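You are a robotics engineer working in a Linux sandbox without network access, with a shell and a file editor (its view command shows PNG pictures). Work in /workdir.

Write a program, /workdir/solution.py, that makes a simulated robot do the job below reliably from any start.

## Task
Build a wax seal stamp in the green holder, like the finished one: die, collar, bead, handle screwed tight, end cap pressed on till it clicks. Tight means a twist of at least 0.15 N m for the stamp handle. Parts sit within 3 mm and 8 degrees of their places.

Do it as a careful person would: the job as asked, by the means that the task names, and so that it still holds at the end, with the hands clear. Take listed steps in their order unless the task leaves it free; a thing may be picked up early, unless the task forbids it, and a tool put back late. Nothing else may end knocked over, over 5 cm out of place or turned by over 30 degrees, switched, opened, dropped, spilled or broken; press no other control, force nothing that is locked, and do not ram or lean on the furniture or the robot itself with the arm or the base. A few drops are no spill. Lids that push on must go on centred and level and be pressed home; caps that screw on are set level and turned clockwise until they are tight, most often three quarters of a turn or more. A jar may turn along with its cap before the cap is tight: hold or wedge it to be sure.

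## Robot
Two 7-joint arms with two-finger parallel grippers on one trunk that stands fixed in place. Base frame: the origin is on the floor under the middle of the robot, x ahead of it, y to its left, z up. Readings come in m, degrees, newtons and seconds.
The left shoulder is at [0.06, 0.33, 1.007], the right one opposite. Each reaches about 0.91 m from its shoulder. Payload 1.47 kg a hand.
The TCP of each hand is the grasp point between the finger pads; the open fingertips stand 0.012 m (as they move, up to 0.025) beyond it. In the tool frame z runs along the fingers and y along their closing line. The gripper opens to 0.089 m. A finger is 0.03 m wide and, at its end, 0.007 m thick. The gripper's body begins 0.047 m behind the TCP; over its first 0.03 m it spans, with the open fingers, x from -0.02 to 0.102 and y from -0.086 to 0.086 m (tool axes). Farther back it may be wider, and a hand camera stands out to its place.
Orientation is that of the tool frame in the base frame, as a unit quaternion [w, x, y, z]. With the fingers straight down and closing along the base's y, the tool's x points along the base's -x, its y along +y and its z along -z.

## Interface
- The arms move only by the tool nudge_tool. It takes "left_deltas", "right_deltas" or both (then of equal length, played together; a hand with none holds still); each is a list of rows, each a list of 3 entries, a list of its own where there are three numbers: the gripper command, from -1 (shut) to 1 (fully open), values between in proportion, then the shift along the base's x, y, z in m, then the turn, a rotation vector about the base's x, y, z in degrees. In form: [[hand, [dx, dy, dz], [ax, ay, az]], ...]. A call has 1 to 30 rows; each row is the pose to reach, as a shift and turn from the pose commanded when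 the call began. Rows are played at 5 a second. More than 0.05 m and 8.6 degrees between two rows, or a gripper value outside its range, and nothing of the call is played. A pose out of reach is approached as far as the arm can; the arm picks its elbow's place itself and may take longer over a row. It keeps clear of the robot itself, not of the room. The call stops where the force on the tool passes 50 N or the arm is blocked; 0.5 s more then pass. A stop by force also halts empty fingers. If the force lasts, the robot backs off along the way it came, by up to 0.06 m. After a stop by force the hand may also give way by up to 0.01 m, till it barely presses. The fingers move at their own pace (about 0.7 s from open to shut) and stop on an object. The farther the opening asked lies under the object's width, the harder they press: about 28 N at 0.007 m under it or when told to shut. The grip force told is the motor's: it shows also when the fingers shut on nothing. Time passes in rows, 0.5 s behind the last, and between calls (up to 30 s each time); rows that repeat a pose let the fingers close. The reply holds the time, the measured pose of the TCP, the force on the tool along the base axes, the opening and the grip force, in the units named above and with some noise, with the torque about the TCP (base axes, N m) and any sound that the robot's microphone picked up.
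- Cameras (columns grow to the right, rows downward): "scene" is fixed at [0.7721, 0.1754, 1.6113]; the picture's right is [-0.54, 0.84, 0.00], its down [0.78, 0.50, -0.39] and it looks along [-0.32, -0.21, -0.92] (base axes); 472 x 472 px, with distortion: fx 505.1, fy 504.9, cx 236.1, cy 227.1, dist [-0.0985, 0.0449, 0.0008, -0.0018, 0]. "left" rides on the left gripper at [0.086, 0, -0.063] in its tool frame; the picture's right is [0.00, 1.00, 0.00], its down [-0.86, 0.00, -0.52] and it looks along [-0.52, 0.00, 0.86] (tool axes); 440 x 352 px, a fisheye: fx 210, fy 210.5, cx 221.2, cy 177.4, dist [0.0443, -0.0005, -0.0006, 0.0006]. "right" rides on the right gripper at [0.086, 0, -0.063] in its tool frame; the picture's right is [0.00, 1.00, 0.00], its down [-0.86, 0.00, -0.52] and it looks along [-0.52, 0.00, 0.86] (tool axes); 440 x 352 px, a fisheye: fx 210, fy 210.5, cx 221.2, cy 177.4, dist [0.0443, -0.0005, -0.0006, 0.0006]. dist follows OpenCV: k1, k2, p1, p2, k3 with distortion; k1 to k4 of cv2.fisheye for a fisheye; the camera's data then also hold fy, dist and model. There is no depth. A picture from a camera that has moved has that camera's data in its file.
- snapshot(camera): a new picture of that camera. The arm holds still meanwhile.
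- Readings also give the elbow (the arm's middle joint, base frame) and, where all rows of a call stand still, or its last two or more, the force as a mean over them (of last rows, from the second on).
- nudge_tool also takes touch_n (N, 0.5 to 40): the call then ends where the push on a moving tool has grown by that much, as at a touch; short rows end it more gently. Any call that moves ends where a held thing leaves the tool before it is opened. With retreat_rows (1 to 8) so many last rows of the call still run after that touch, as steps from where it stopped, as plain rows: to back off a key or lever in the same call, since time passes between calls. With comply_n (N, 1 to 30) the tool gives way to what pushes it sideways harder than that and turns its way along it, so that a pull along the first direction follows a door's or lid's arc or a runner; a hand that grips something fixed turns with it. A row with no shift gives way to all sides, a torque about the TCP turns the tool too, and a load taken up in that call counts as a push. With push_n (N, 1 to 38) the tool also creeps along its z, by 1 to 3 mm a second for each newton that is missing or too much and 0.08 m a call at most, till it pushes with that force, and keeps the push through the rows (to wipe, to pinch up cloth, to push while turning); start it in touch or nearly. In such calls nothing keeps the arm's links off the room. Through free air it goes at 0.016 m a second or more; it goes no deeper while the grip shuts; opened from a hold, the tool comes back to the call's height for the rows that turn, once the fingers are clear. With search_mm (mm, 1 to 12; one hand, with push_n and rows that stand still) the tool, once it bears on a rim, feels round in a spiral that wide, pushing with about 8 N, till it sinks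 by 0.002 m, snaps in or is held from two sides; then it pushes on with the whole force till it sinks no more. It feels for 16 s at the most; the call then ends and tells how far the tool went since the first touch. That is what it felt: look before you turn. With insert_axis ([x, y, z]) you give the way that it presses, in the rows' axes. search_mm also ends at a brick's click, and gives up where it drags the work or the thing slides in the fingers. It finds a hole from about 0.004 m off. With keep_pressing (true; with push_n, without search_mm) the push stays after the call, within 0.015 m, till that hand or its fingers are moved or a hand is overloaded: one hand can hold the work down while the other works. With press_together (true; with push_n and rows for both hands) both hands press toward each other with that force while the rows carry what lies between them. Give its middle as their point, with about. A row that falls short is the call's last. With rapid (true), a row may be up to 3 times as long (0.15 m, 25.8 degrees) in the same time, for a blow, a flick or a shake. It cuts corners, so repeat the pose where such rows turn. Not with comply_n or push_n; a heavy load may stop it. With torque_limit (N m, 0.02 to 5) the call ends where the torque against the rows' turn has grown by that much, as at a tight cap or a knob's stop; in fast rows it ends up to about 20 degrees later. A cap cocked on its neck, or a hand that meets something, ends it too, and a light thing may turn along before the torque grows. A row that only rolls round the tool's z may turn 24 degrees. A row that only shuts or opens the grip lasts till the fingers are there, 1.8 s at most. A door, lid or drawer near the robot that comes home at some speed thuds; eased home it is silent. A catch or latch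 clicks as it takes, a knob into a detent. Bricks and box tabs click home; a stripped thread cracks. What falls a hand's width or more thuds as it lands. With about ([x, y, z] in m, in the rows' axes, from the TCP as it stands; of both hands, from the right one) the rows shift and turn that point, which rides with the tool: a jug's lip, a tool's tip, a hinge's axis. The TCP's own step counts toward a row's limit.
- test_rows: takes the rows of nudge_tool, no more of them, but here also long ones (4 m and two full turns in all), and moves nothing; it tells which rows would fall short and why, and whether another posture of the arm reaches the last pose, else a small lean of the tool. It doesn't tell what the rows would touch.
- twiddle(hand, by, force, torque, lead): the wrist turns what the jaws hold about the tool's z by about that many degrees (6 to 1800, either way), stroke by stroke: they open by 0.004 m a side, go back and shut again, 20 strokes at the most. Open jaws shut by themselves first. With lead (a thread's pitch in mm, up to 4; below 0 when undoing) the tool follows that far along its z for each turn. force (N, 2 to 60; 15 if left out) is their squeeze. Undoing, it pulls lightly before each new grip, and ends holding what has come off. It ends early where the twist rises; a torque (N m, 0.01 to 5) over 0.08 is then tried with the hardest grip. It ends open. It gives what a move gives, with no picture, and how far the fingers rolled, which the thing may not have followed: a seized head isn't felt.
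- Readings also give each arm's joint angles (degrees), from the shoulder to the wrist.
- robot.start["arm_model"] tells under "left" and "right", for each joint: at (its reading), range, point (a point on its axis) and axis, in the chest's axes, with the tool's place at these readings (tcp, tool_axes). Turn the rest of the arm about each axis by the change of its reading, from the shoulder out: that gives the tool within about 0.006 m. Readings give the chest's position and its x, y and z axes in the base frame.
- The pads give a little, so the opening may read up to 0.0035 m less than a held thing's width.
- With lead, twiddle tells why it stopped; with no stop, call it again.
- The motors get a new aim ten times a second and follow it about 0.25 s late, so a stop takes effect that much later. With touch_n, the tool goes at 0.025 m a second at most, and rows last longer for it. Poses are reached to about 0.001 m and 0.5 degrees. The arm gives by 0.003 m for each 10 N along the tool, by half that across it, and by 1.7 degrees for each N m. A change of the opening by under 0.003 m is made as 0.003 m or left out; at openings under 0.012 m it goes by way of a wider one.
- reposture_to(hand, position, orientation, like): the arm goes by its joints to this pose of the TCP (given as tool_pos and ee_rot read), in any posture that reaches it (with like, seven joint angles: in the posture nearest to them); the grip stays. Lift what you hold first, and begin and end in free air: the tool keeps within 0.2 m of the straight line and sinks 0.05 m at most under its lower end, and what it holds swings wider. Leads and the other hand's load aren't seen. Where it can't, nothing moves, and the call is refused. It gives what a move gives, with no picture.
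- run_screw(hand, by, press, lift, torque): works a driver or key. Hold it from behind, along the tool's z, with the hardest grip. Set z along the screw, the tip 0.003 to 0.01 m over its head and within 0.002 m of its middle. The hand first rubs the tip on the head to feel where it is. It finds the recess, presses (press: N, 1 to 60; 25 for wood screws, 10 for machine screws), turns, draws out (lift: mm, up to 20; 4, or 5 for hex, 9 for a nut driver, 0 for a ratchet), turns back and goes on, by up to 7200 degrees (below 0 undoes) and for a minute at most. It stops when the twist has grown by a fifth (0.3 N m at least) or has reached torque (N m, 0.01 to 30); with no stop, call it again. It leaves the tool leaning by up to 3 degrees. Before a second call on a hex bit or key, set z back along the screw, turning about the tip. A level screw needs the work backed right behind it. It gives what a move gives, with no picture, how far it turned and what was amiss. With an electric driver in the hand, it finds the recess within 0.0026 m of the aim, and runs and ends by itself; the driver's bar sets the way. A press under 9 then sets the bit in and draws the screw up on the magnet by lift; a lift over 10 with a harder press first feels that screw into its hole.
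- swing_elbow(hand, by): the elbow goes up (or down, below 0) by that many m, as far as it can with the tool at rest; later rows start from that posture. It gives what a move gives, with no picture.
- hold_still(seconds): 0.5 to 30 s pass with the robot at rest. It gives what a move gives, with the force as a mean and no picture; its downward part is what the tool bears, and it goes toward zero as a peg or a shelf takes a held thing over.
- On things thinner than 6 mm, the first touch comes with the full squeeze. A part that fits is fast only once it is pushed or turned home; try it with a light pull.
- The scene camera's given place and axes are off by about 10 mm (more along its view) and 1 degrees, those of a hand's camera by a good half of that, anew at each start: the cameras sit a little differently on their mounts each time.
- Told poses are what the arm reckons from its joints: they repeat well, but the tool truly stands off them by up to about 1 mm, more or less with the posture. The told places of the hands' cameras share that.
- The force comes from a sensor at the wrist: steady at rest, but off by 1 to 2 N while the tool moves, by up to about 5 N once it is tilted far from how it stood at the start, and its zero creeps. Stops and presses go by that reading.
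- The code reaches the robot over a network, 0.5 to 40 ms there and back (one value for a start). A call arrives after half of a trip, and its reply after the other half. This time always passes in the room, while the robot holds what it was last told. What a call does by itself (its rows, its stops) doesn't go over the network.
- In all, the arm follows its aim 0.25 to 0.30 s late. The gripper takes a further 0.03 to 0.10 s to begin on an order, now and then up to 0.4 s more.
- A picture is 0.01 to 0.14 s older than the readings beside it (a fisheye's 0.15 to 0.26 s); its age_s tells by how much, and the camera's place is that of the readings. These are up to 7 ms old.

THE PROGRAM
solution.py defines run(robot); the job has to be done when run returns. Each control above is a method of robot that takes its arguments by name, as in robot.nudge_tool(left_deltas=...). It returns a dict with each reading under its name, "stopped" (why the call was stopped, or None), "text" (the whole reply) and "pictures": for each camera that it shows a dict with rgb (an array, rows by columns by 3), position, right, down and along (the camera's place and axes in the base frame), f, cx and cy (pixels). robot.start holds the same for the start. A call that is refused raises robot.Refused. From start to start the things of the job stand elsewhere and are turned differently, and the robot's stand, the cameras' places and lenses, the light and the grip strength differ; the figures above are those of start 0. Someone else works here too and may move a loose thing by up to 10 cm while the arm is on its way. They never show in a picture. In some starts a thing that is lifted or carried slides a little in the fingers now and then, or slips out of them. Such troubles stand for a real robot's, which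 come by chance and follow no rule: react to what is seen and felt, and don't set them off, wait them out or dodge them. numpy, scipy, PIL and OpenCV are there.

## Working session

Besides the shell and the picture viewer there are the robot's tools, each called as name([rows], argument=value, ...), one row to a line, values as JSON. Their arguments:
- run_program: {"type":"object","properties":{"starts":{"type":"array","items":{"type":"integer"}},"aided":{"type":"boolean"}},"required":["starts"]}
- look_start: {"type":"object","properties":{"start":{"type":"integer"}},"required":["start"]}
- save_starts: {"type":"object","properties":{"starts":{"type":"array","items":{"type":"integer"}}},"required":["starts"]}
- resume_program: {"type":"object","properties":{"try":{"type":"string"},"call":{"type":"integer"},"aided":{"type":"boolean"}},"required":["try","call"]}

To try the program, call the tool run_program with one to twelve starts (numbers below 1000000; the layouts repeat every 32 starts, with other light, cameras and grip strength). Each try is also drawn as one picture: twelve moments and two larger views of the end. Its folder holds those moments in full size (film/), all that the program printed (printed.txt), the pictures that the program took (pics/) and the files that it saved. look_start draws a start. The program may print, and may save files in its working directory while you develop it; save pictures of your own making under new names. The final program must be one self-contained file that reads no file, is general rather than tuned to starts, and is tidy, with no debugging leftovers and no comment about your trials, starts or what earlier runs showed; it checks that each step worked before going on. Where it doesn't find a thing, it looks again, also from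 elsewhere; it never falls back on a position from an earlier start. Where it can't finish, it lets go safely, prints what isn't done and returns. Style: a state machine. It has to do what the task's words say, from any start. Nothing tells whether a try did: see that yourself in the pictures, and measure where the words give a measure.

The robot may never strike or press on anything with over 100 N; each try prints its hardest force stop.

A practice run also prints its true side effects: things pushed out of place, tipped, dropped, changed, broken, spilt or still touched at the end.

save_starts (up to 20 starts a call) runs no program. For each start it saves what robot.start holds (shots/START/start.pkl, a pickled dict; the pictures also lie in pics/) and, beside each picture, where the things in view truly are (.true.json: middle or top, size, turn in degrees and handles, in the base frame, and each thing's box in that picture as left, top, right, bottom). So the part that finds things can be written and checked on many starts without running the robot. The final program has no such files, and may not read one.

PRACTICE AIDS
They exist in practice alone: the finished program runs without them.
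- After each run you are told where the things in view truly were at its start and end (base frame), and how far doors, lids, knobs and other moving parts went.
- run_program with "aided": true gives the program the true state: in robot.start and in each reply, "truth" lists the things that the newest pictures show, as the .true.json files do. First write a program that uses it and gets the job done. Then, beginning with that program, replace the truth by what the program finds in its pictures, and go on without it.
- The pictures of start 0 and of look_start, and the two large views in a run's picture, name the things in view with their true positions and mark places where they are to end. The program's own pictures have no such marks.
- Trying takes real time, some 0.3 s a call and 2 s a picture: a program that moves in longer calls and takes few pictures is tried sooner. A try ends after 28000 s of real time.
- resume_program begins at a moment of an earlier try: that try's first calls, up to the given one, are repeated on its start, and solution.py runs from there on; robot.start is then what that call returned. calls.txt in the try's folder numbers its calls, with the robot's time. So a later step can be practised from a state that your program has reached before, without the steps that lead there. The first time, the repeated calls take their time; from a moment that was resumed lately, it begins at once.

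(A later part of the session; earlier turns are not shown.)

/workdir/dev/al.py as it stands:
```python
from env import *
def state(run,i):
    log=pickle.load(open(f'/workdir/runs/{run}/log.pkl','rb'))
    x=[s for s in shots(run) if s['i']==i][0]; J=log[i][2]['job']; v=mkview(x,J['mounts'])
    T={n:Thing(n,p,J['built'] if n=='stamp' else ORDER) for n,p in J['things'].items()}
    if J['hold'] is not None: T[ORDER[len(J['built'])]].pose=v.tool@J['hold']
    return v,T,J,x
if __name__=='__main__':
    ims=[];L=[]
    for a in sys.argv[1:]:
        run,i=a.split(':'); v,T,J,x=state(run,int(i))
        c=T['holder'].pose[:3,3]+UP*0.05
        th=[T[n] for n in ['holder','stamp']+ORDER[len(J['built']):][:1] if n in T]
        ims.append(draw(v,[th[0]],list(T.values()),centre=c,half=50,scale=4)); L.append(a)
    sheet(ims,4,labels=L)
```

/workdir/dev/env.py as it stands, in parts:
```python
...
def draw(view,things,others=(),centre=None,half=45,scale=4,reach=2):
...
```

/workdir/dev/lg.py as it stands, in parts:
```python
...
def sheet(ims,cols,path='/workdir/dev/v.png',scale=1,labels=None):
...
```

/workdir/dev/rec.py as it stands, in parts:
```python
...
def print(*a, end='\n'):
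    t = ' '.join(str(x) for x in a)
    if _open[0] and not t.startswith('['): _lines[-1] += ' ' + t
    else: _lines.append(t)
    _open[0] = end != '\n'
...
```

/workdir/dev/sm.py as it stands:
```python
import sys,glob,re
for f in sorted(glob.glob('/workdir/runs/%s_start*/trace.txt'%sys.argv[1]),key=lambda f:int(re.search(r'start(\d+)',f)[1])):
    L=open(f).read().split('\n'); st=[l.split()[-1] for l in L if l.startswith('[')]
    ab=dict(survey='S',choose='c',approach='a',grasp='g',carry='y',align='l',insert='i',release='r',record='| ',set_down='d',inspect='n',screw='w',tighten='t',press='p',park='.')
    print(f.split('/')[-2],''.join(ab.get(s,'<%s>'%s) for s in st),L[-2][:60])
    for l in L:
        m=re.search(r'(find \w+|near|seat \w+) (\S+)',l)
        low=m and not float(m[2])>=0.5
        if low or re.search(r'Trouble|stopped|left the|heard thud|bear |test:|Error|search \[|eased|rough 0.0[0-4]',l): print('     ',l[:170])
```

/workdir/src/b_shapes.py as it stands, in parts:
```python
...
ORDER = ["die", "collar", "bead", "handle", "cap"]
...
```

```bash
cd /workdir; python3 dev/sm.py 018 | cut -c1-220 | awk '{k=$0; gsub(/[0-9.-]+/,"",k); if(k==p){c++} else {if(c)print "       (+"c" similar)"; c=0; print}; p=k}' | head -120
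```

```text
018_start1 Sca<search>ncagy<search>ncagylir| cagy<search>nc<recover>.<search>nc<recover>.<search>nc<recover>.<search>nc<recover>.<search>nc<recover>.<search>nc<recover>.<search>nc<recover>.<search>nc<recover>.<search>nc<
         near 0.0 [1.1 1.3]
         holder [-0.36 -0.09] 1.0    seat die 0.0
         stopped: stopped in row 9 (right hand): the held thing left the tool; the commanded pose is now the measured one
      The die left the fingers.
         holder [ 0.03 -0.18] 1.0    seat die 0.0
         stopped: stopped in row 17 (left hand): the held thing left the tool; the commanded pose is now the measured one
      The collar left the fingers.
         seat collar 0.24
      Trouble: no way to take the collar
         seat collar 0.28
         find collar 0.49 (array([0.697, 0.011, 0.77 ]), array([0.87, 0.49, 0.  ]))
      Trouble: no way to take the collar
         seat collar 0.28
      Trouble: no way to take the collar
         seat collar 0.27
      Trouble: no way to take the collar
         seat collar 0.28
      Trouble: no way to take the collar
         seat collar 0.29
      Trouble: no way to take the collar
         seat collar 0.29
      Trouble: no way to take the collar
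         seat collar 0.3
         find collar 0.46 (array([0.696, 0.012, 0.77 ]), array([0.9 , 0.43, 0.  ]))
      Trouble: no way to take the collar
         seat collar 0.27
      Trouble: no way to take the collar
         seat collar 0.26
      Trouble: no way to take the collar
         seat collar 0.26
      Trouble: no way to take the collar
         seat collar 0.28
018_start5 Scagylir| cagylir| cagylir| cagydnc<recover>.<search>ncagyliwtr| cagylipr| . The stamp is built.
         test: right hand would fall short: row 2, 3, 5, 6, 7, 8 (row 2: joint 6, 7 at its end (1 is at the shoulder); short by 0.005 m and 8.0 degrees; another posture of the 
       (+2 similar)
         test: right hand would fall short: row 3, 4, 6, 7, 8, 9 (row 3: joint 6 at its end (1 is at the shoulder); short by 0.005 m and 12.0 degrees; another posture of the ar
         test: right hand would fall short: row 2, 3, 5, 6, 7, 8 (row 2: joint 6, 7 at its end (1 is at the shoulder); short by 0.008 m and 9.0 degrees; another posture of the 
         test: right hand would fall short: row 3, 4, 6, 7, 8, 9 (row 3: joint 6 at its end (1 is at the shoulder); short by 0.005 m and 12.0 degrees; another posture of the ar
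         test: right hand would fall short: row 3, 4, 6, 7, 8, 9, 10 (row 3: joint 6 at its end (1 is at the shoulder); short by 0.005 m and 12.0 degrees; another posture of th
         test: right hand would fall short: row 2, 3, 5, 6, 7, 8 (row 2: joint 6, 7 at its end (1 is at the shoulder); short by 0.008 m and 9.0 degrees; another posture of the 
       (+1 similar)
         test: right hand would fall short: row 2, 3, 4, 5, 6, 7, 8 (row 2: joint 6, 7 at its end (1 is at the shoulder); short by 0.013 m and 10.0 degrees; another posture of 
         test: right hand would fall short: row 2, 3, 4, 5, 6, 7, 8, 9 (row 2: joint 6, 7 at its end (1 is at the shoulder); short by 0.013 m and 10.0 degrees; another posture 
         test: right hand would fall short: row 2, 3, 4, 5, 6, 7, 8 (row 2: joint 6, 7 at its end (1 is at the shoulder); short by 0.013 m and 10.0 degrees; another posture of 
         test: right hand would fall short: row 2, 3, 4, 5, 6, 7, 8, 9 (row 2: joint 6, 7 at its end (1 is at the shoulder); short by 0.013 m and 18.0 degrees; another posture 
       (+1 similar)
         test: right hand would fall short: row 2, 3 (row 2: joint 6, 7 at its end (1 is at the shoulder); short by 0.005 m and 8.0 degrees; another posture of the arm reaches 
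         test: right hand would fall short: row 3, 4 (row 3: joint 6 at its end (1 is at the shoulder); short by 0.005 m and 12.0 degrees; another posture of the arm reaches th
         test: right hand would fall short: row 2, 3 (row 2: joint 6, 7 at its end (1 is at the shoulder); short by 0.008 m and 9.0 degrees; another posture of the arm reaches 
         test: right hand would fall short: row 2, 3, 7, 8, 9 (row 2: joint 6, 7 at its end (1 is at the shoulder); short by 0.005 m and 8.0 degrees; another posture of the arm
         test: right hand would fall short: row 2, 3, 4, 5, 6 (row 2: joint 6, 7 at its end (1 is at the shoulder); short by 0.013 m and 10.0 degrees; another posture of the ar
         test: right hand would fall short: row 3, 4, 8, 9, 10 (row 3: joint 6 at its end (1 is at the shoulder); short by 0.005 m and 12.0 degrees; another posture of the arm 
         test: right hand would fall short: row 2, 3, 6, 7, 8 (row 2: joint 6, 7 at its end (1 is at the shoulder); short by 0.008 m and 9.0 degrees; another posture of the arm
         test: right hand would fall short: row 2, 3 (row 2: joint 6, 7 at its end (1 is at the shoulder); short by 0.005 m and 8.0 degrees; another posture of the arm reaches 
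         test: right hand would fall short: row 3, 4 (row 3: joint 6 at its end (1 is at the shoulder); short by 0.005 m and 12.0 degrees; another posture of the arm reaches th
         test: right hand would fall short: row 2, 3, 4, 5, 6, 7, 8 (row 2: joint 6, 7 at its end (1 is at the shoulder); short by 0.013 m and 10.0 degrees; another posture of 
         test: right hand would fall short: row 2, 3 (row 2: joint 6, 7 at its end (1 is at the shoulder); short by 0.008 m and 9.0 degrees; another posture of the arm reaches 
         test: right hand would fall short: row 2, 3, 4, 5, 6 (row 2: joint 6, 7 at its end (1 is at the shoulder); short by 0.013 m and 18.0 degrees; another posture of the ar
       (+1 similar)
         test: right hand would fall short: row 2, 3, 4, 5, 6, 7, 8 (row 2: joint 6, 7 at its end (1 is at the shoulder); short by 0.013 m and 18.0 degrees; another posture of 
      Trouble: no way to take the handle
         seat handle 0.0
018_start7 Scagylir| cagylir| cagylir| c<recover>.<search>nc<recover>.<search>nc<recover>.<search>nc<recover>.<search>nc<recover>.<search>nc<recover>.<search>nc<recover>.<search>nc<recover>.<search>nc<recover>.<search>nc
         search [-5.47  0.09] rest 0.3 [0.3, -0.2, 1.3] stopped in row 3 (left hand): it sank and bears again, or is held from two sides; the commanded pose is now the measured
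         eased [-5.47  0.09] rest 0.3 [0.3, -0.3, 0.5]
      Trouble: no way to take the handle
         seat handle 0.0
      Trouble: no way to take the handle
         seat handle 0.0
      Trouble: no way to take the handle
         seat handle 0.0
      Trouble: no way to take the handle
         seat handle 0.0
      Trouble: no way to take the handle
         seat handle 0.0
      Trouble: no way to take the handle
         seat handle 0.0
      Trouble: no way to take the handle
         seat handle 0.0
      Trouble: no way to take the handle
         seat handle 0.0
      Trouble: no way to take the handle
         seat handle 0.0
      Trouble: no way to take the handle
         seat handle 0.0
      Trouble: no way to take the handle
         seat handle 0.0
      Trouble: no way to take the handle
         seat handle 0.0
018_start10 Scagylir| cagylir| cagylir| cagydncagydncagyliwtr| cagylipr| . The stamp is built.
         search [-2.49 -0.62] rest -0.2 [0.7, -0.1, 0.8] stopped in row 3 (right hand): it sank and bears again, or is held from two sides; the commanded pose is now the measur
         eased [-2.59 -0.62] rest -0.2 [0.8, 0.1, 0.1]
018_start13 Scagylir| cagylir| cagylir| cagydncagyliwtr| cagyllilli<put_back>ydncagylilli<put_back>ydncagylilli<put_back>ydncagylli<give_up><put_back>yd<give_up>. Not done: cap
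         find die 0.49 (array([ 0.527, -0.162,  0.784]), array([0., 0., 1.]))
         search [0.65 1.33] rest 4.0 [0.4, -1.3, 7.3] None
         eased [0.95 0.93] rest 3.9 [-0.1, -1.0, 7.7]
         search [-0.68  0.68] rest 4.2 [1.2, 0.2, 7.2] None
         eased [-0.18  0.48] rest 4.1 [0.9, -0.2, 7.0]
         search [1.16 0.35] rest 4.3 [-0.4, -1.0, 7.7] None
         eased [0.76 0.05] rest 4.2 [-0.4, -1.2, 7.6]
         search [ 0.99 -0.13] rest 4.8 [-0.6, -1.0, 7.9] None
         eased [1.29 0.17] rest 4.6 [-1.5, -0.8, 7.7]
         search [0.15 0.79] rest 4.5 [0.7, -1.3, 7.2] None
         eased [0.35 0.89] rest 4.5 [0.6, -1.2, 7.1]
         search [ 0.55 -0.14] rest 4.6 [0.7, -0.7, 8.3] None
         eased [ 0.55 -0.04] rest 4.6 [0.8, -1.0, 8.1]
         search [-0.48 -2.54] rest 3.5 [2.1, 0.0, 7.9] None
         eased [-0.38 -2.54] rest 3.4 [2.1, 0.0, 7.9]
018_start18 Scagylir| cagylir| cagylir| cagydncagyliwtr| cagy<search>ncagylipr| . The stamp is built.
         search [-1.7  -2.02] rest 0.1 [-0.1, -0.2, 0.7] stopped in row 3 (right hand): it sank and bears again, or is held from two sides; the commanded pose is now the measur
         eased [-1.7  -2.02] rest 0.1 [-0.3, 0.0, 0.2]
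         search [1.53 2.06] rest 1.6 [-0.1, -0.9, 1.7] stopped in row 3 (right hand): it sank and bears again, or is held from two sides; the commanded pose is now the measured
         eased [1.53 2.06] rest 1.7 [0.2, -0.5, 0.5]
         search [1.22 1.9 ] rest 2.3 [-0.2, -5.6, 8.6] None
         eased [1.42 1.9 ] rest 2.2 [0.7, -4.7, 9.0]
         stopped: stopped in row 4 (right hand): the held thing left the tool; the commanded pose is now the measured one
      The cap left the fingers.
018_start21 Sca<search>ncagylir| cagylir| cagylir| cagydncagyliwtwtr| cagylipr| . The stamp is built.
         near 0.0 [-0.8  1.4]
```

```bash
cd /workdir; grep -v "test:" runs/018_start30/trace.txt | sed -n '/^handle/,$p' | head -40 | cut -c1-190; echo; grep -v "test:" runs/018_start13/trace.txt | sed -n '/^handle.*mount/,$p' | head -64 | cut -c1-190; echo;  grep -A12 "screw" runs/018_start21/trace.txt | head -24| cut -c1-190
```

```text
handle right lay [ 6. 25.  0.] [-7. 25.  0.]
[84 216s] approach
   pic 86 true-believed [-0.4 -1.1  0.7] tilt 82 yaw -174.0
   near 0.95 [-0.6 -1.2]
[86 223s] grasp
[89 229s] carry
   heard thud
   stopped: stopped in row 30 (right hand): the held thing left the tool; the commanded pose is now the measured one
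The handle left the fingers.
[90 236s] search
   heard thud, thud
   find handle 0.0 None
   find handle 0.0 None
[118 301s] search
   find handle 0.0 None
   find handle 0.0 None
[146 368s] search
   find handle 0.0 None
   find handle 0.0 None
[175 439s] search
   find handle 0.0 None
   find handle 0.0 None
[204 509s] search
   find handle 0.0 None
   find handle 0.0 None
[232 576s] search
   find handle 0.0 None
   find handle 0.0 None
[261 647s] search
   find handle 0.0 None
   find handle 0.0 None
[290 716s] search
   find handle 0.0 None
   find handle 0.0 None
[318 783s] search
   find handle 0.0 None
   find handle 0.01 (array([ 0.721, -0.291,  0.774]), array([-0.58,  0.8 ,  0.14]))
[347 854s] search
   find handle 0.0 None
   find handle 0.0 None

handle left mount [-32.   0.   0.] [-28.  -0.   0.]
[89 242s] approach
   pic 91 true-believed [0.4 0.3 0. ] tilt 0 yaw -147.0
   near 0.69 [ 0.2 -0.4]
[91 248s] grasp
   pic 95 true-believed [-0.8 -0.3 -0. ] tilt 0 yaw -147.0
   hold [-0.24 -0.81  0.  ] 0.0 [0.35]
[95 254s] carry
[96 258s] align
   pic 97 true-believed [0.2 0.7 0.8] tilt 1 yaw -143.0
   hold [0.05 0.1  0.1 ] 0.0 [0.45]
   holder [0.15 0.37] 1.0 stamp [1.76 0.58] [0.52]
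[97 258s] insert
   first [-0.28 -0.12] entry -6.7 rest -0.7
[99 263s] screw
   twiddle 540 0.07 540.0 False 0.8747
   twiddle 540 0.07 540.0 False 0.8728
   twiddle 540 0.07 342.0 True 0.8719
[102 379s] tighten
   twiddle 18 0.25 1.0 True 0.8722
[103 391s] release
   holder [0.18 0.6 ] 0.86 stamp [0.39 0.02] [0.25]
   seat handle 0.6
[106 395s] record
[106 395s] choose
cap left mount [-22.   8.   0.] [-28.   8.   0.]
[107 395s] approach
   pic 109 true-believed [ 0.4 -0.4  0. ] tilt 0 yaw 149.0
   near 0.78 [0.2 0.2]
   rough 0.134
[109 400s] grasp
   pic 113 true-believed [ 0.  -0.1  0. ] tilt 0 yaw 149.0
   hold [ 3.05 -4.38  0.  ] 0.0 [0.47]
[113 405s] carry
[114 410s] align
   pic 115 true-believed [-0.2  5.3  0.6] tilt 0 yaw 144.0
   hold [ 0.    0.04 -0.07] 0.0 [0.6]
   holder [-0.68 -0.13] 1.0 stamp [ 0.82 -0.09] [0.59]
[116 412s] align
   pic 117 true-believed [0.1 5.4 1.2] tilt 0 yaw 144.0
   hold [-0.    0.04  0.47] 0.0 [0.51]
   holder [ 0.17 -0.25] 0.99 stamp [0.91 0.05] [0.68]
[117 412s] insert
   first [0.85 0.23] entry -0.4 rest 4.3
   search [0.65 1.33] rest 4.0 [0.4, -1.3, 7.3] None
   eased [0.95 0.93] rest 3.9 [-0.1, -1.0, 7.7]
[122 437s] align
   pic 123 true-believed [-0.6  5.7  0.7] tilt 1 yaw 144.0
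   hold [ 0.    0.01 -0.3 ] 0.0 [0.44]
   holder [ 0.03 -0.03] 0.99 stamp [1.1  0.24] [0.58]
[124 439s] align
   pic 125 true-believed [-0.8  5.5  0.2] tilt 0 yaw 144.0
   hold [ 0.    0.03 -0.24] 0.0 [0.58]
   holder [-0.05  0.16] 0.99 stamp [1.06 0.2 ] [0.66]
[125 439s] insert
   first [ 1.12 -0.22] entry -0.6 rest 4.1
   search [-0.68  0.68] rest 4.2 [1.2, 0.2, 7.2] None
   eased [-0.18  0.48] rest 4.1 [0.9, -0.2, 7.0]
[130 464s] put_back
[130 464s] carry
[131 469s] set_down
[134 477s] inspect
   pic 136 true-believed [-0.8  4.3 -0.4] tilt 0 yaw 148.0
   pic 138 true-believed [-0.8  4.3 -0.4] tilt 0 yaw 148.0

[115 309s] screw
   twiddle 540 0.07 540.0 False 0.8759
   twiddle 540 0.07 540.0 False 0.8755
   twiddle 540 0.07 308.0 True 0.8755
[118 418s] tighten
   twiddle 18 0.25 18.0 False 0.8756
   bear None [-2.7, -1.0, 13.8] [0.13, 0.15, 0.12]
[122 433s] screw
   twiddle 540 0.07 1.0 True 0.8696
[123 454s] tighten
   twiddle 18 0.25 1.0 True 0.8696
[124 466s] release
   holder [-0.34  1.09] 0.83 stamp [ 0.38 -0.3 ] [0.41]
   seat handle 0.91
[127 470s] record
[127 470s] choose
cap left mount [-26.   0.   0.] [-36.  -0.   0.]
[129 476s] approach
   pic 131 true-believed [-0.7  0.7  0. ] tilt 0 yaw -98.0
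   near 0.95 [0.5 1. ]
```

View /workdir/runs/018_start30/film.png

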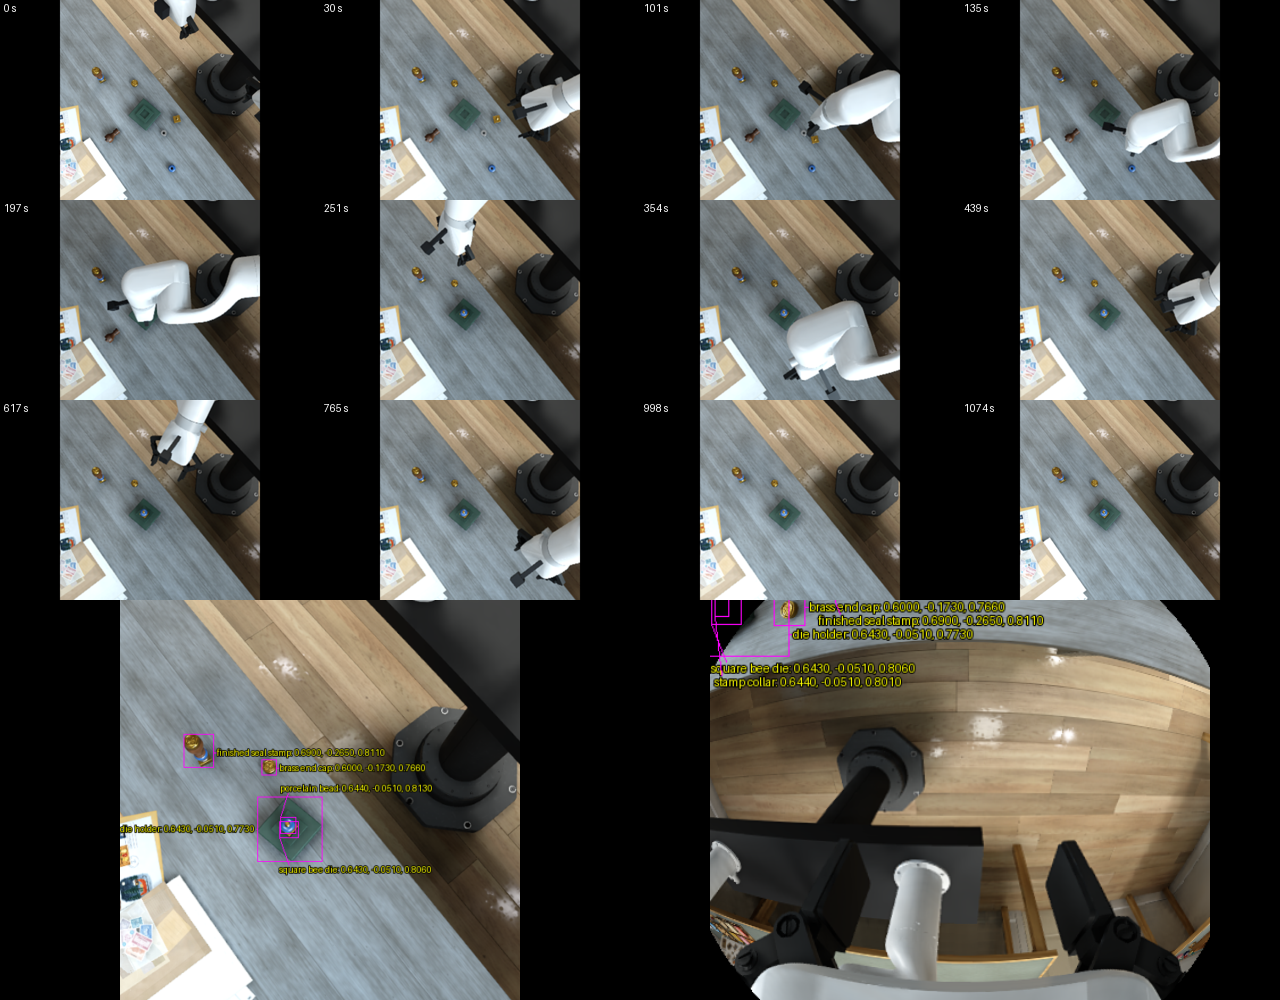

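```bash
cd /workdir/dev; python3 - <<'E'
from env import *
log=pickle.load(open('/workdir/runs/018_start30/log.pkl','rb'))
print(log[89][2]['right_tool_pos'],log[89][2]['right_grip_width'],log[89][2]['right_grasp_force'])
for r in log[90][1]['right_deltas']: print(np.round(r[1],3),np.round(r[2]),end='; ')
print(log[90][2]['right_tool_pos'],log[90][2]['right_grip_width'],log[90][2]['right_grasp_force'])
# all slips so far
for f in sorted(glob.glob('/workdir/runs/01[2-9]*/log.pkl')):
    log=pickle.load(open(f,'rb'))
    for i,(n,kw,r) in enumerate(log):
        if 'left the tool' in (r.get('stopped') or ''):
            h='left' if 'left_deltas' in kw else 'right'; j=i-1
            while h+'_tool_pos' not in log[j][2]: j-=1
            p0=np.array(log[j][2][h+'_tool_pos']); p1=np.array(r[h+'_tool_pos'])
            print(f.split('/')[-2],i,r['stopped'][:18],len(kw[h+'_deltas']),'from',p0,'moved',p1-p0,'w',log[j][2][h+'_grip_width'],'F',log[j][2][h+'_grasp_force'],'dt',round(r['clock']-log[j][2]['clock'],1),r.get('heard'))
from al import state
ims=[];L=[]
for run,i in (('018_start13',109),('018_start13',113),('018_start13',115),('018_start13',95)):
    v,T,J,x=state(run,i); p=T[ORDER[len(J['built'])]]
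    ims.append(draw(v,[p],[],half=50,scale=4)); L.append(i)
sheet(ims,4,labels=L)
E
```

```text
[0.7908, -0.0611, 0.7902] 0.0317 27.6
[ 0.   -0.    0.02] [-0.  0. -0.]; [-0.    0.    0.03] [-0.  0. -0.]; [-0.    0.    0.05] [-0.  0. -0.]; [0.   0.   0.07] [ 0.  0. -0.]; [-0.    0.    0.09] [ 0.  0. -0.]; [0.  0.  0.1] [ 0.  0. -0.]; [0.   0.   0.12] [-0.  0. -0.]; [0.   0.   0.12] [-0.  0. -0.]; [-0.01 -0.02  0.12] [-0.  0. -1.]; [-0.02 -0.03  0.12] [-0.  0. -1.]; [-0.03 -0.05  0.12] [-0.  0. -2.]; [-0.03 -0.07  0.12] [-0.  0. -3.]; [-0.04 -0.09  0.12] [-0.  0. -3.]; [-0.05 -0.1   0.12] [-0.  0. -4.]; [-0.06 -0.12  0.12] [-0. -0. -5.]; [-0.07 -0.14  0.12] [-0. -0. -5.]; [-0.07 -0.15  0.12] [-0.  0. -6.]; [-0.08 -0.17  0.12] [-0. -0. -7.]; [-0.09 -0.19  0.12] [-0. -0. -7.]; [-0.1  -0.21  0.12] [ 0. -0. -8.]; [-0.11 -0.22  0.12] [-0. -0. -9.]; [-0.12 -0.24  0.12] [-0. -0. -9.]; [-0.12 -0.26  0.12] [ -0.  -0. -10.]; [-0.13 -0.27  0.12] [ -0.  -0. -11.]; [-0.14 -0.29  0.12] [  0.  -0. -11.]; [-0.15 -0.31  0.12] [ -0.  -0. -12.]; [-0.16 -0.33  0.12] [ -0.  -0. -13.]; [-0.17 -0.34  0.12] [ -0.  -0. -13.]; [-0.17 -0.34  0.12] [  0.  -0. -13.]; [-0.17 -0.34  0.1 ] [ -0.  -0. -13.]; [0.624, -0.4029, 0.8966] 0.023 0.0
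013_start0 64 stopped in row 5 ( 17 from [0.67 0.16 0.79] moved [ 0.   -0.    0.08] w 0.0204 F 22.2 dt 1.6 None
015_start1 177 stopped in row 7 ( 30 from [ 0.59 -0.11  0.79] moved [ 0.   -0.01  0.07] w 0.0317 F 27.1 dt 1.8 None
015_start1 198 stopped in row 17  24 from [ 0.55 -0.16  0.79] moved [ 0.05 -0.17  0.05] w 0.0317 F 23.3 dt 4.2 None
017_start0 80 stopped in row 5 ( 27 from [ 0.58 -0.09  0.79] moved [0.   0.   0.08] w 0.032 F 23.0 dt 1.6 None
018_start1 46 stopped in row 9 ( 16 from [ 0.75 -0.22  0.81] moved [-0.04  0.08  0.04] w 0.0077 F 27.9 dt 2.6 None
018_start1 82 stopped in row 17  20 from [0.74 0.06 0.79] moved [-0.05 -0.15  0.09] w 0.0192 F 20.5 dt 3.7 None
018_start18 115 stopped in row 4 ( 22 from [ 0.57 -0.16  0.79] moved [-0.   -0.    0.07] w 0.0265 F 21.1 dt 1.4 None
018_start30 90 stopped in row 30  30 from [ 0.79 -0.06  0.79] moved [-0.17 -0.34  0.11] w 0.0317 F 27.6 dt 7.1 thud
```

View /workdir/dev/v.png

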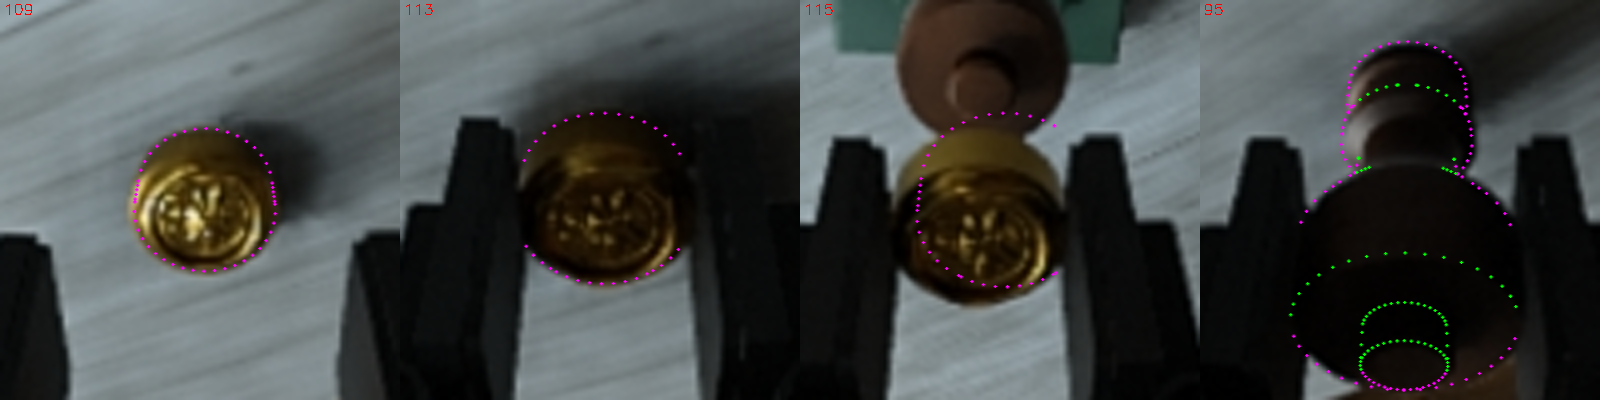

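```bash
cd /workdir; grep -n -i twiddle runs/018_start21/calls.txt runs/018_start10/calls.txt runs/018_start18/calls.txt runs/018_start13/calls.txt| cut -c1-160; cat > solution.py <<'E'
import numpy as np
def run(robot):
    s=robot.start
    h='left' if s['left_grip_width']<0.06 else 'right'
    def n(rows,**k): return robot.nudge_tool(**{h+'_deltas':rows},**k)
    def yaw(r):
        t={x['name']:x for x in robot.snapshot(camera=h).get('truth',[])}
        return [t.get(k,{}).get('yaw') for k in ('die holder','square bee die','stamp handle')]
    r=n([[-1,[0,0,0],[0,0,0]]]*4); print(h,r[h+'_wrist_torque'],r[h+'_force'],r[h+'_grasp_force'],yaw(r))
    a=0
    for step in [2]*7+[4]*3+[-2]*7:
        r=n([[-1,[0,0,0],[0,0,step/2]],[-1,[0,0,0],[0,0,step]],[-1,[0,0,0],[0,0,step]]]); a+=step
        print(a,r[h+'_wrist_torque'][2],yaw(r),r['stopped'] or '',end=' | ')
E
```

```text
runs/018_start21/calls.txt:116:116 349.8 s twiddle
runs/018_start21/calls.txt:117:117 390.4 s twiddle
runs/018_start21/calls.txt:118:118 418.1 s twiddle
runs/018_start21/calls.txt:119:119 423.4 s twiddle
runs/018_start21/calls.txt:123:123 453.8 s twiddle
runs/018_start21/calls.txt:124:124 466.3 s twiddle
runs/018_start10/calls.txt:113:113 322.5 s twiddle
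runs/018_start10/calls.txt:114:114 361.9 s twiddle
runs/018_start10/calls.txt:115:115 397.9 s twiddle
runs/018_start10/calls.txt:116:116 410.3 s twiddle
runs/018_start18/calls.txt:101:101 312.5 s twiddle
runs/018_start18/calls.txt:102:102 352.2 s twiddle
runs/018_start18/calls.txt:103:103 388.5 s twiddle
runs/018_start18/calls.txt:104:104 401.5 s twiddle
runs/018_start13/calls.txt:100:100 303.0 s twiddle
runs/018_start13/calls.txt:101:101 343.2 s twiddle
runs/018_start13/calls.txt:102:102 379.0 s twiddle
runs/018_start13/calls.txt:103:103 391.3 s twiddle
```

```bash
cd /workdir; sed -i 's/\[2\]\*7+\[4\]\*3+\[-2\]\*7/[-4]*12+[2]*9/' solution.py
```

```text
(no output)
```

resume_program(try="018_start21", call=118, aided=true)

```text
start 21: the program ran to its end; ended at 445 s after 44 calls; force stops 0; side effects: none; picture: runs/019_start21/film.png
truly, at the start (base frame, m): die holder middle [0.6, -0.06, 0.773], turned 77.0 degrees; square bee die middle [0.705, -0.091, 0.784], turned -167.0 degrees; stamp collar middle [0.559, -0.178, 0.766], turned -138.0 degrees; porcelain bead middle [0.62, 0.149, 0.766], turned -148.0 degrees; stamp handle middle [0.754, -0.017, 0.775], turned -74.0 degrees; brass end cap middle [0.614, 0.063, 0.766], turned -98.0 degrees; finished seal stamp middle [0.69, -0.165, 0.811], turned -100.0 degrees
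truly, at the end (base frame, m): die holder middle [0.6, -0.06, 0.773], turned 76.0 degrees; square bee die middle [0.6, -0.06, 0.806], turned -102.0 degrees; stamp collar middle [0.6, -0.059, 0.801], turned -129.0 degrees; porcelain bead middle [0.6, -0.06, 0.813], turned -164.0 degrees; stamp handle middle [0.6, -0.06, 0.849], turned 145.0 degrees; finished seal stamp middle [0.69, -0.165, 0.811], turned -100.0 degrees; sleigh envelope middle [0.904, -0.074, 0.766], turned -113.0 degrees; grey receipt card middle [0.924, 0.013, 0.769], turned -92.0 degrees; teddy bear envelope middle [0.943, -0.082, 0.766], turned -113.0 degrees; manila tag card middle [0.924, 0.066, 0.768], turned -80.0 degrees; postage stamp middle [0.961, 0.017, 0.772], turned -111.0 degrees; postage stamp middle [0.956, 0.041, 0.771], turned -125.0 degrees; cactus envelope middle [0.978, -0.095, 0.766], turned -114.0 degrees; vellum stamp envelope middle [0.973, 0.035, 0.772], turned -97.0 degrees; postage stamp middle [0.971, 0.05, 0.771], turned -63.0 degrees; postage stamp middle [0.983, 0.008, 0.771], turned -62.0 degrees
truly, parts that move: top check of the blue pad turns from 0 (shut) to 170 (open) degrees: -0 at the start, -0 to -0 on the way, -0 at the end; black album cover turns from 0 (shut) to 178 (open) degrees: -0 at the start, -0 to -0 on the way, -0 at the end
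left [0.04, 0.03, -0.01] [0.2, -0.3, -0.7] 16.5 [76.0, -102.0, 145.0]
-4 -0.01 [76.0, -102.0, 145.0]  | -8 -0.01 [76.0, -102.0, 145.0]  | -12 -0.01 [76.0, -102.0, 145.0]  | -16 -0.01 [76.0, -102.0, 145.0]  | -20 -0.01 [76.0, -102.0, 145.0]  | -24 0.0 [76.0, -102.0, 145.0]  | -28 -0.01 [76.0, -102.0, 145.0]  | -32 -0.01 [76.0, -102.0, 145.0]  | -36 -0.01 [76.0, -102.0, 145.0]  | -40 -0.01 [76.0, -102.0, 145.0]  | -44 -0.01 [76.0, -102.0, 145.0]  | -48 0.0 [76.0, -102.0, 145.0]  | -46 -0.01 [76.0, -102.0, 145.0]  | -44 0.0 [76.0, -102.0, 145.0]  | -42 -0.01 [76.0, -102.0, 145.0]  | -40 0.0 [76.0, -102.0, 145.0]  | -38 -0.01 [76.0, -102.0, 145.0]  | -36 -0.01 [76.0, -102.0, 145.0]  | -34 -0.01 [76.0, -102.0, 145.0]  | -32 -0.01 [76.0, -102.0, 145.0]  | -30 -0.01 [76.0, -102.0, 145.0]  |
```

```bash
cd /workdir; sed -i "s/h='left' if s\['left_grip_width'\]<0.06 else 'right'/h='left' if s['left_tool_pos'][2]<0.95 else 'right'/" solution.py; sed -i 's/\[-4\]\*12+\[2\]\*9/[-4]*12+[2]*7/' solution.py
```

```text
(no output)
```

resume_program(try="018_start21", call=118, aided=true)

```text
start 21: the program ran to its end; ended at 442 s after 40 calls; force stops 0; side effects: ss handle is still touched; picture: runs/020_start21/film.png
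truly, at the start (base frame, m): die holder middle [0.6, -0.06, 0.773], turned 77.0 degrees; square bee die middle [0.705, -0.091, 0.784], turned -167.0 degrees; stamp collar middle [0.559, -0.178, 0.766], turned -138.0 degrees; porcelain bead middle [0.62, 0.149, 0.766], turned -148.0 degrees; stamp handle middle [0.754, -0.017, 0.775], turned -74.0 degrees; brass end cap middle [0.614, 0.063, 0.766], turned -98.0 degrees; finished seal stamp middle [0.69, -0.165, 0.811], turned -100.0 degrees
truly, at the end (base frame, m): die holder middle [0.6, -0.06, 0.773], turned 76.0 degrees; square bee die middle [0.6, -0.06, 0.807], turned -102.0 degrees; stamp collar middle [0.6, -0.059, 0.801], turned -130.0 degrees; porcelain bead middle [0.601, -0.06, 0.814], turned -165.0 degrees; stamp handle middle [0.6, -0.06, 0.849], turned 127.0 degrees; brass end cap middle [0.614, 0.063, 0.766], turned -98.0 degrees; finished seal stamp middle [0.69, -0.165, 0.811], turned -100.0 degrees; sleigh envelope middle [0.904, -0.074, 0.766], turned -113.0 degrees; grey receipt card middle [0.924, 0.013, 0.769], turned -92.0 degrees; teddy bear envelope middle [0.943, -0.082, 0.766], turned -113.0 degrees; manila tag card middle [0.924, 0.066, 0.768], turned -80.0 degrees; postage stamp middle [0.961, 0.017, 0.772], turned -111.0 degrees; postage stamp middle [0.956, 0.041, 0.771], turned -125.0 degrees; cactus envelope middle [0.978, -0.095, 0.766], turned -114.0 degrees; vellum stamp envelope middle [0.973, 0.035, 0.772], turned -97.0 degrees; postage stamp middle [0.971, 0.05, 0.771], turned -63.0 degrees
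right [0.07, 0.06, 0.0] [0.4, -0.4, 0.3] 21.1 [76.0, -102.0, 145.0]
-4 0.08 [76.0, -105.0, 141.0]  | -8 0.12 [76.0, -105.0, 137.0]  | -12 0.13 [76.0, -106.0, 133.0]  | -16 0.16 [76.0, -106.0, 129.0]  | -20 0.22 [76.0, -106.0, 125.0]  | -24 0.26 [76.0, -106.0, 122.0]  | -28 0.28 [76.0, -106.0, 120.0]  | -32 0.25 [76.0, -106.0, 119.0]  | -36 0.17 [76.0, -106.0, 119.0]  | -40 0.17 [76.0, -106.0, 119.0]  | -44 0.22 [76.0, -106.0, 119.0]  | -48 0.29 [76.0, -106.0, 118.0]  | -46 0.01 [76.0, -105.0, 119.0]  | -44 -0.01 [76.0, -103.0, 121.0]  | -42 -0.18 [76.0, -102.0, 122.0]  | -40 -0.22 [76.0, -102.0, 122.0]  | -38 -0.22 [76.0, -102.0, 123.0]  | -36 -0.23 [76.0, -102.0, 125.0]  | -34 -0.2 [76.0, -102.0, 127.0]  |
```

```bash
cd /workdir; for s in 7 10 18; do echo "== $s"; grep -v "test:" runs/018_start$s/trace.txt | grep -B14 -A1 "   search \[" | grep -v "^\[" | cut -c1-130; done; grep -h "first \[" runs/018_*/trace.txt | awk '{print}' | wc -l
```

```text
== 7
die left mount [-36.   0.   0.] [ 7. -0.  0.]
   pic 27 true-believed [ 0.1  0.  -0.5] tilt 0 yaw 156.0
   near 0.96 [-0.5 -0.6]
   pic 31 true-believed [ 0.6  0.6 -0.5] tilt 0 yaw 156.0
   hold [-0.09 -0.22  0.  ] 0.4 [0.76]
   pic 33 true-believed [0.7 0.2 0.3] tilt 0 yaw -161.0
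   hold [ 0.01 -0.06  0.21] 0.2 [0.89]
   holder [ 0.02 -0.5 ] 0.97
   first [0.03 0.09] entry -1.6 rest 3.2
   search [-5.47  0.09] rest 0.3 [0.3, -0.2, 1.3] stopped in row 3 (left hand): it sank and bears again, or is held from two sides
   eased [-5.47  0.09] rest 0.3 [0.3, -0.3, 0.5]
== 10
die right mount [14.  0.  0.] [55. -0.  0.]
   pic 26 true-believed [ 0.3 -1.7 -0.5] tilt 0 yaw 51.0
   near 0.85 [-0.9 -1. ]
   pic 30 true-believed [ 1.1 -1.3 -0.5] tilt 0 yaw 51.0
   hold [-0.61  0.23  0.  ] 1.2 [0.88]
   pic 32 true-believed [1.9 0.4 0.6] tilt 0 yaw 92.0
   hold [-0.01 -0.05  0.45] 0.9 [0.51]
   holder [-0.21 -0.5 ] 0.97
   first [ 0.31 -0.02] entry 0.1 rest 4.9
   search [-2.49 -0.62] rest -0.2 [0.7, -0.1, 0.8] stopped in row 3 (right hand): it sank and bears again, or is held from two sid
   eased [-2.59 -0.62] rest -0.2 [0.8, 0.1, 0.1]
== 18
die right mount [48.  0.  0.] [-3. -0.  0.]
   pic 26 true-believed [-0.3 -0.4 -0.5] tilt 0 yaw 3.0
   near 0.95 [-0.4 -0.8]
   pic 30 true-believed [0.3 0.2 0.5] tilt 0 yaw 3.0
   hold [-0.28 -0.48  0.  ] 0.0 [0.77]
   pic 32 true-believed [ 0.4 -0.5 -3.9] tilt 0 yaw -47.0
   hold [ 0.05 -0.03 -3.29] 0.1 [0.46]
   holder [-0.84 -0.35] 1.0
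   first [-0.3  -0.02] entry -2.7 rest 2.1
   search [-1.7  -2.02] rest 0.1 [-0.1, -0.2, 0.7] stopped in row 3 (right hand): it sank and bears again, or is held from two sid
   eased [-1.7  -2.02] rest 0.1 [-0.3, 0.0, 0.2]
--
collar right mount [40.  0.  0.] [25. -0.  0.]
   pic 42 true-believed [ 0.1 -0.5  0. ] tilt 0 yaw -35.0
   near 0.68 [-0.3 -0.8]
   pic 46 true-believed [0.6 0.  0. ] tilt 0 yaw -27.0
   hold [-0.6  -0.54  0.  ] 0.0 [0.87]
   pic 48 true-believed [-1.   0.5 -0. ] tilt 0 yaw -41.0
   hold [-0.01 -0.03 -0.13] 0.0 [0.87]
   holder [ 0.56 -0.45] 0.97 stamp [-0.33 -0.5 ] [0.9]
   first [0.73 0.16] entry -34.0 rest 2.4
   search [1.53 2.06] rest 1.6 [-0.1, -0.9, 1.7] stopped in row 3 (right hand): it sank and bears again, or is held from two sides
   eased [1.53 2.06] rest 1.7 [0.2, -0.5, 0.5]
--
bead right mount [ 7. 15.  0.] [25. 15.  0.]
   pic 59 true-believed [-1.3  0.1 -0.5] tilt 0 yaw -65.0
   near 0.99 [-0.5 -0.4]
   pic 63 true-believed [-0.8  0.6  0.5] tilt 0 yaw -65.0
   hold [-0.46 -0.44  0.  ] 0.0 [0.99]
   pic 65 true-believed [-2.2 -0.1  1.3] tilt 1 yaw -49.0
   hold [0.   0.02 3.4 ] 0.0 [1.]
   holder [-0.24 -0.21] 1.0 stamp [-0.03  0.69] [0.79]
   first [0.92 0.4 ] entry -21.8 rest 2.4
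   search [1.22 1.9 ] rest 2.3 [-0.2, -5.6, 8.6] None
   eased [1.42 1.9 ] rest 2.2 [0.7, -4.7, 9.0]
38
```

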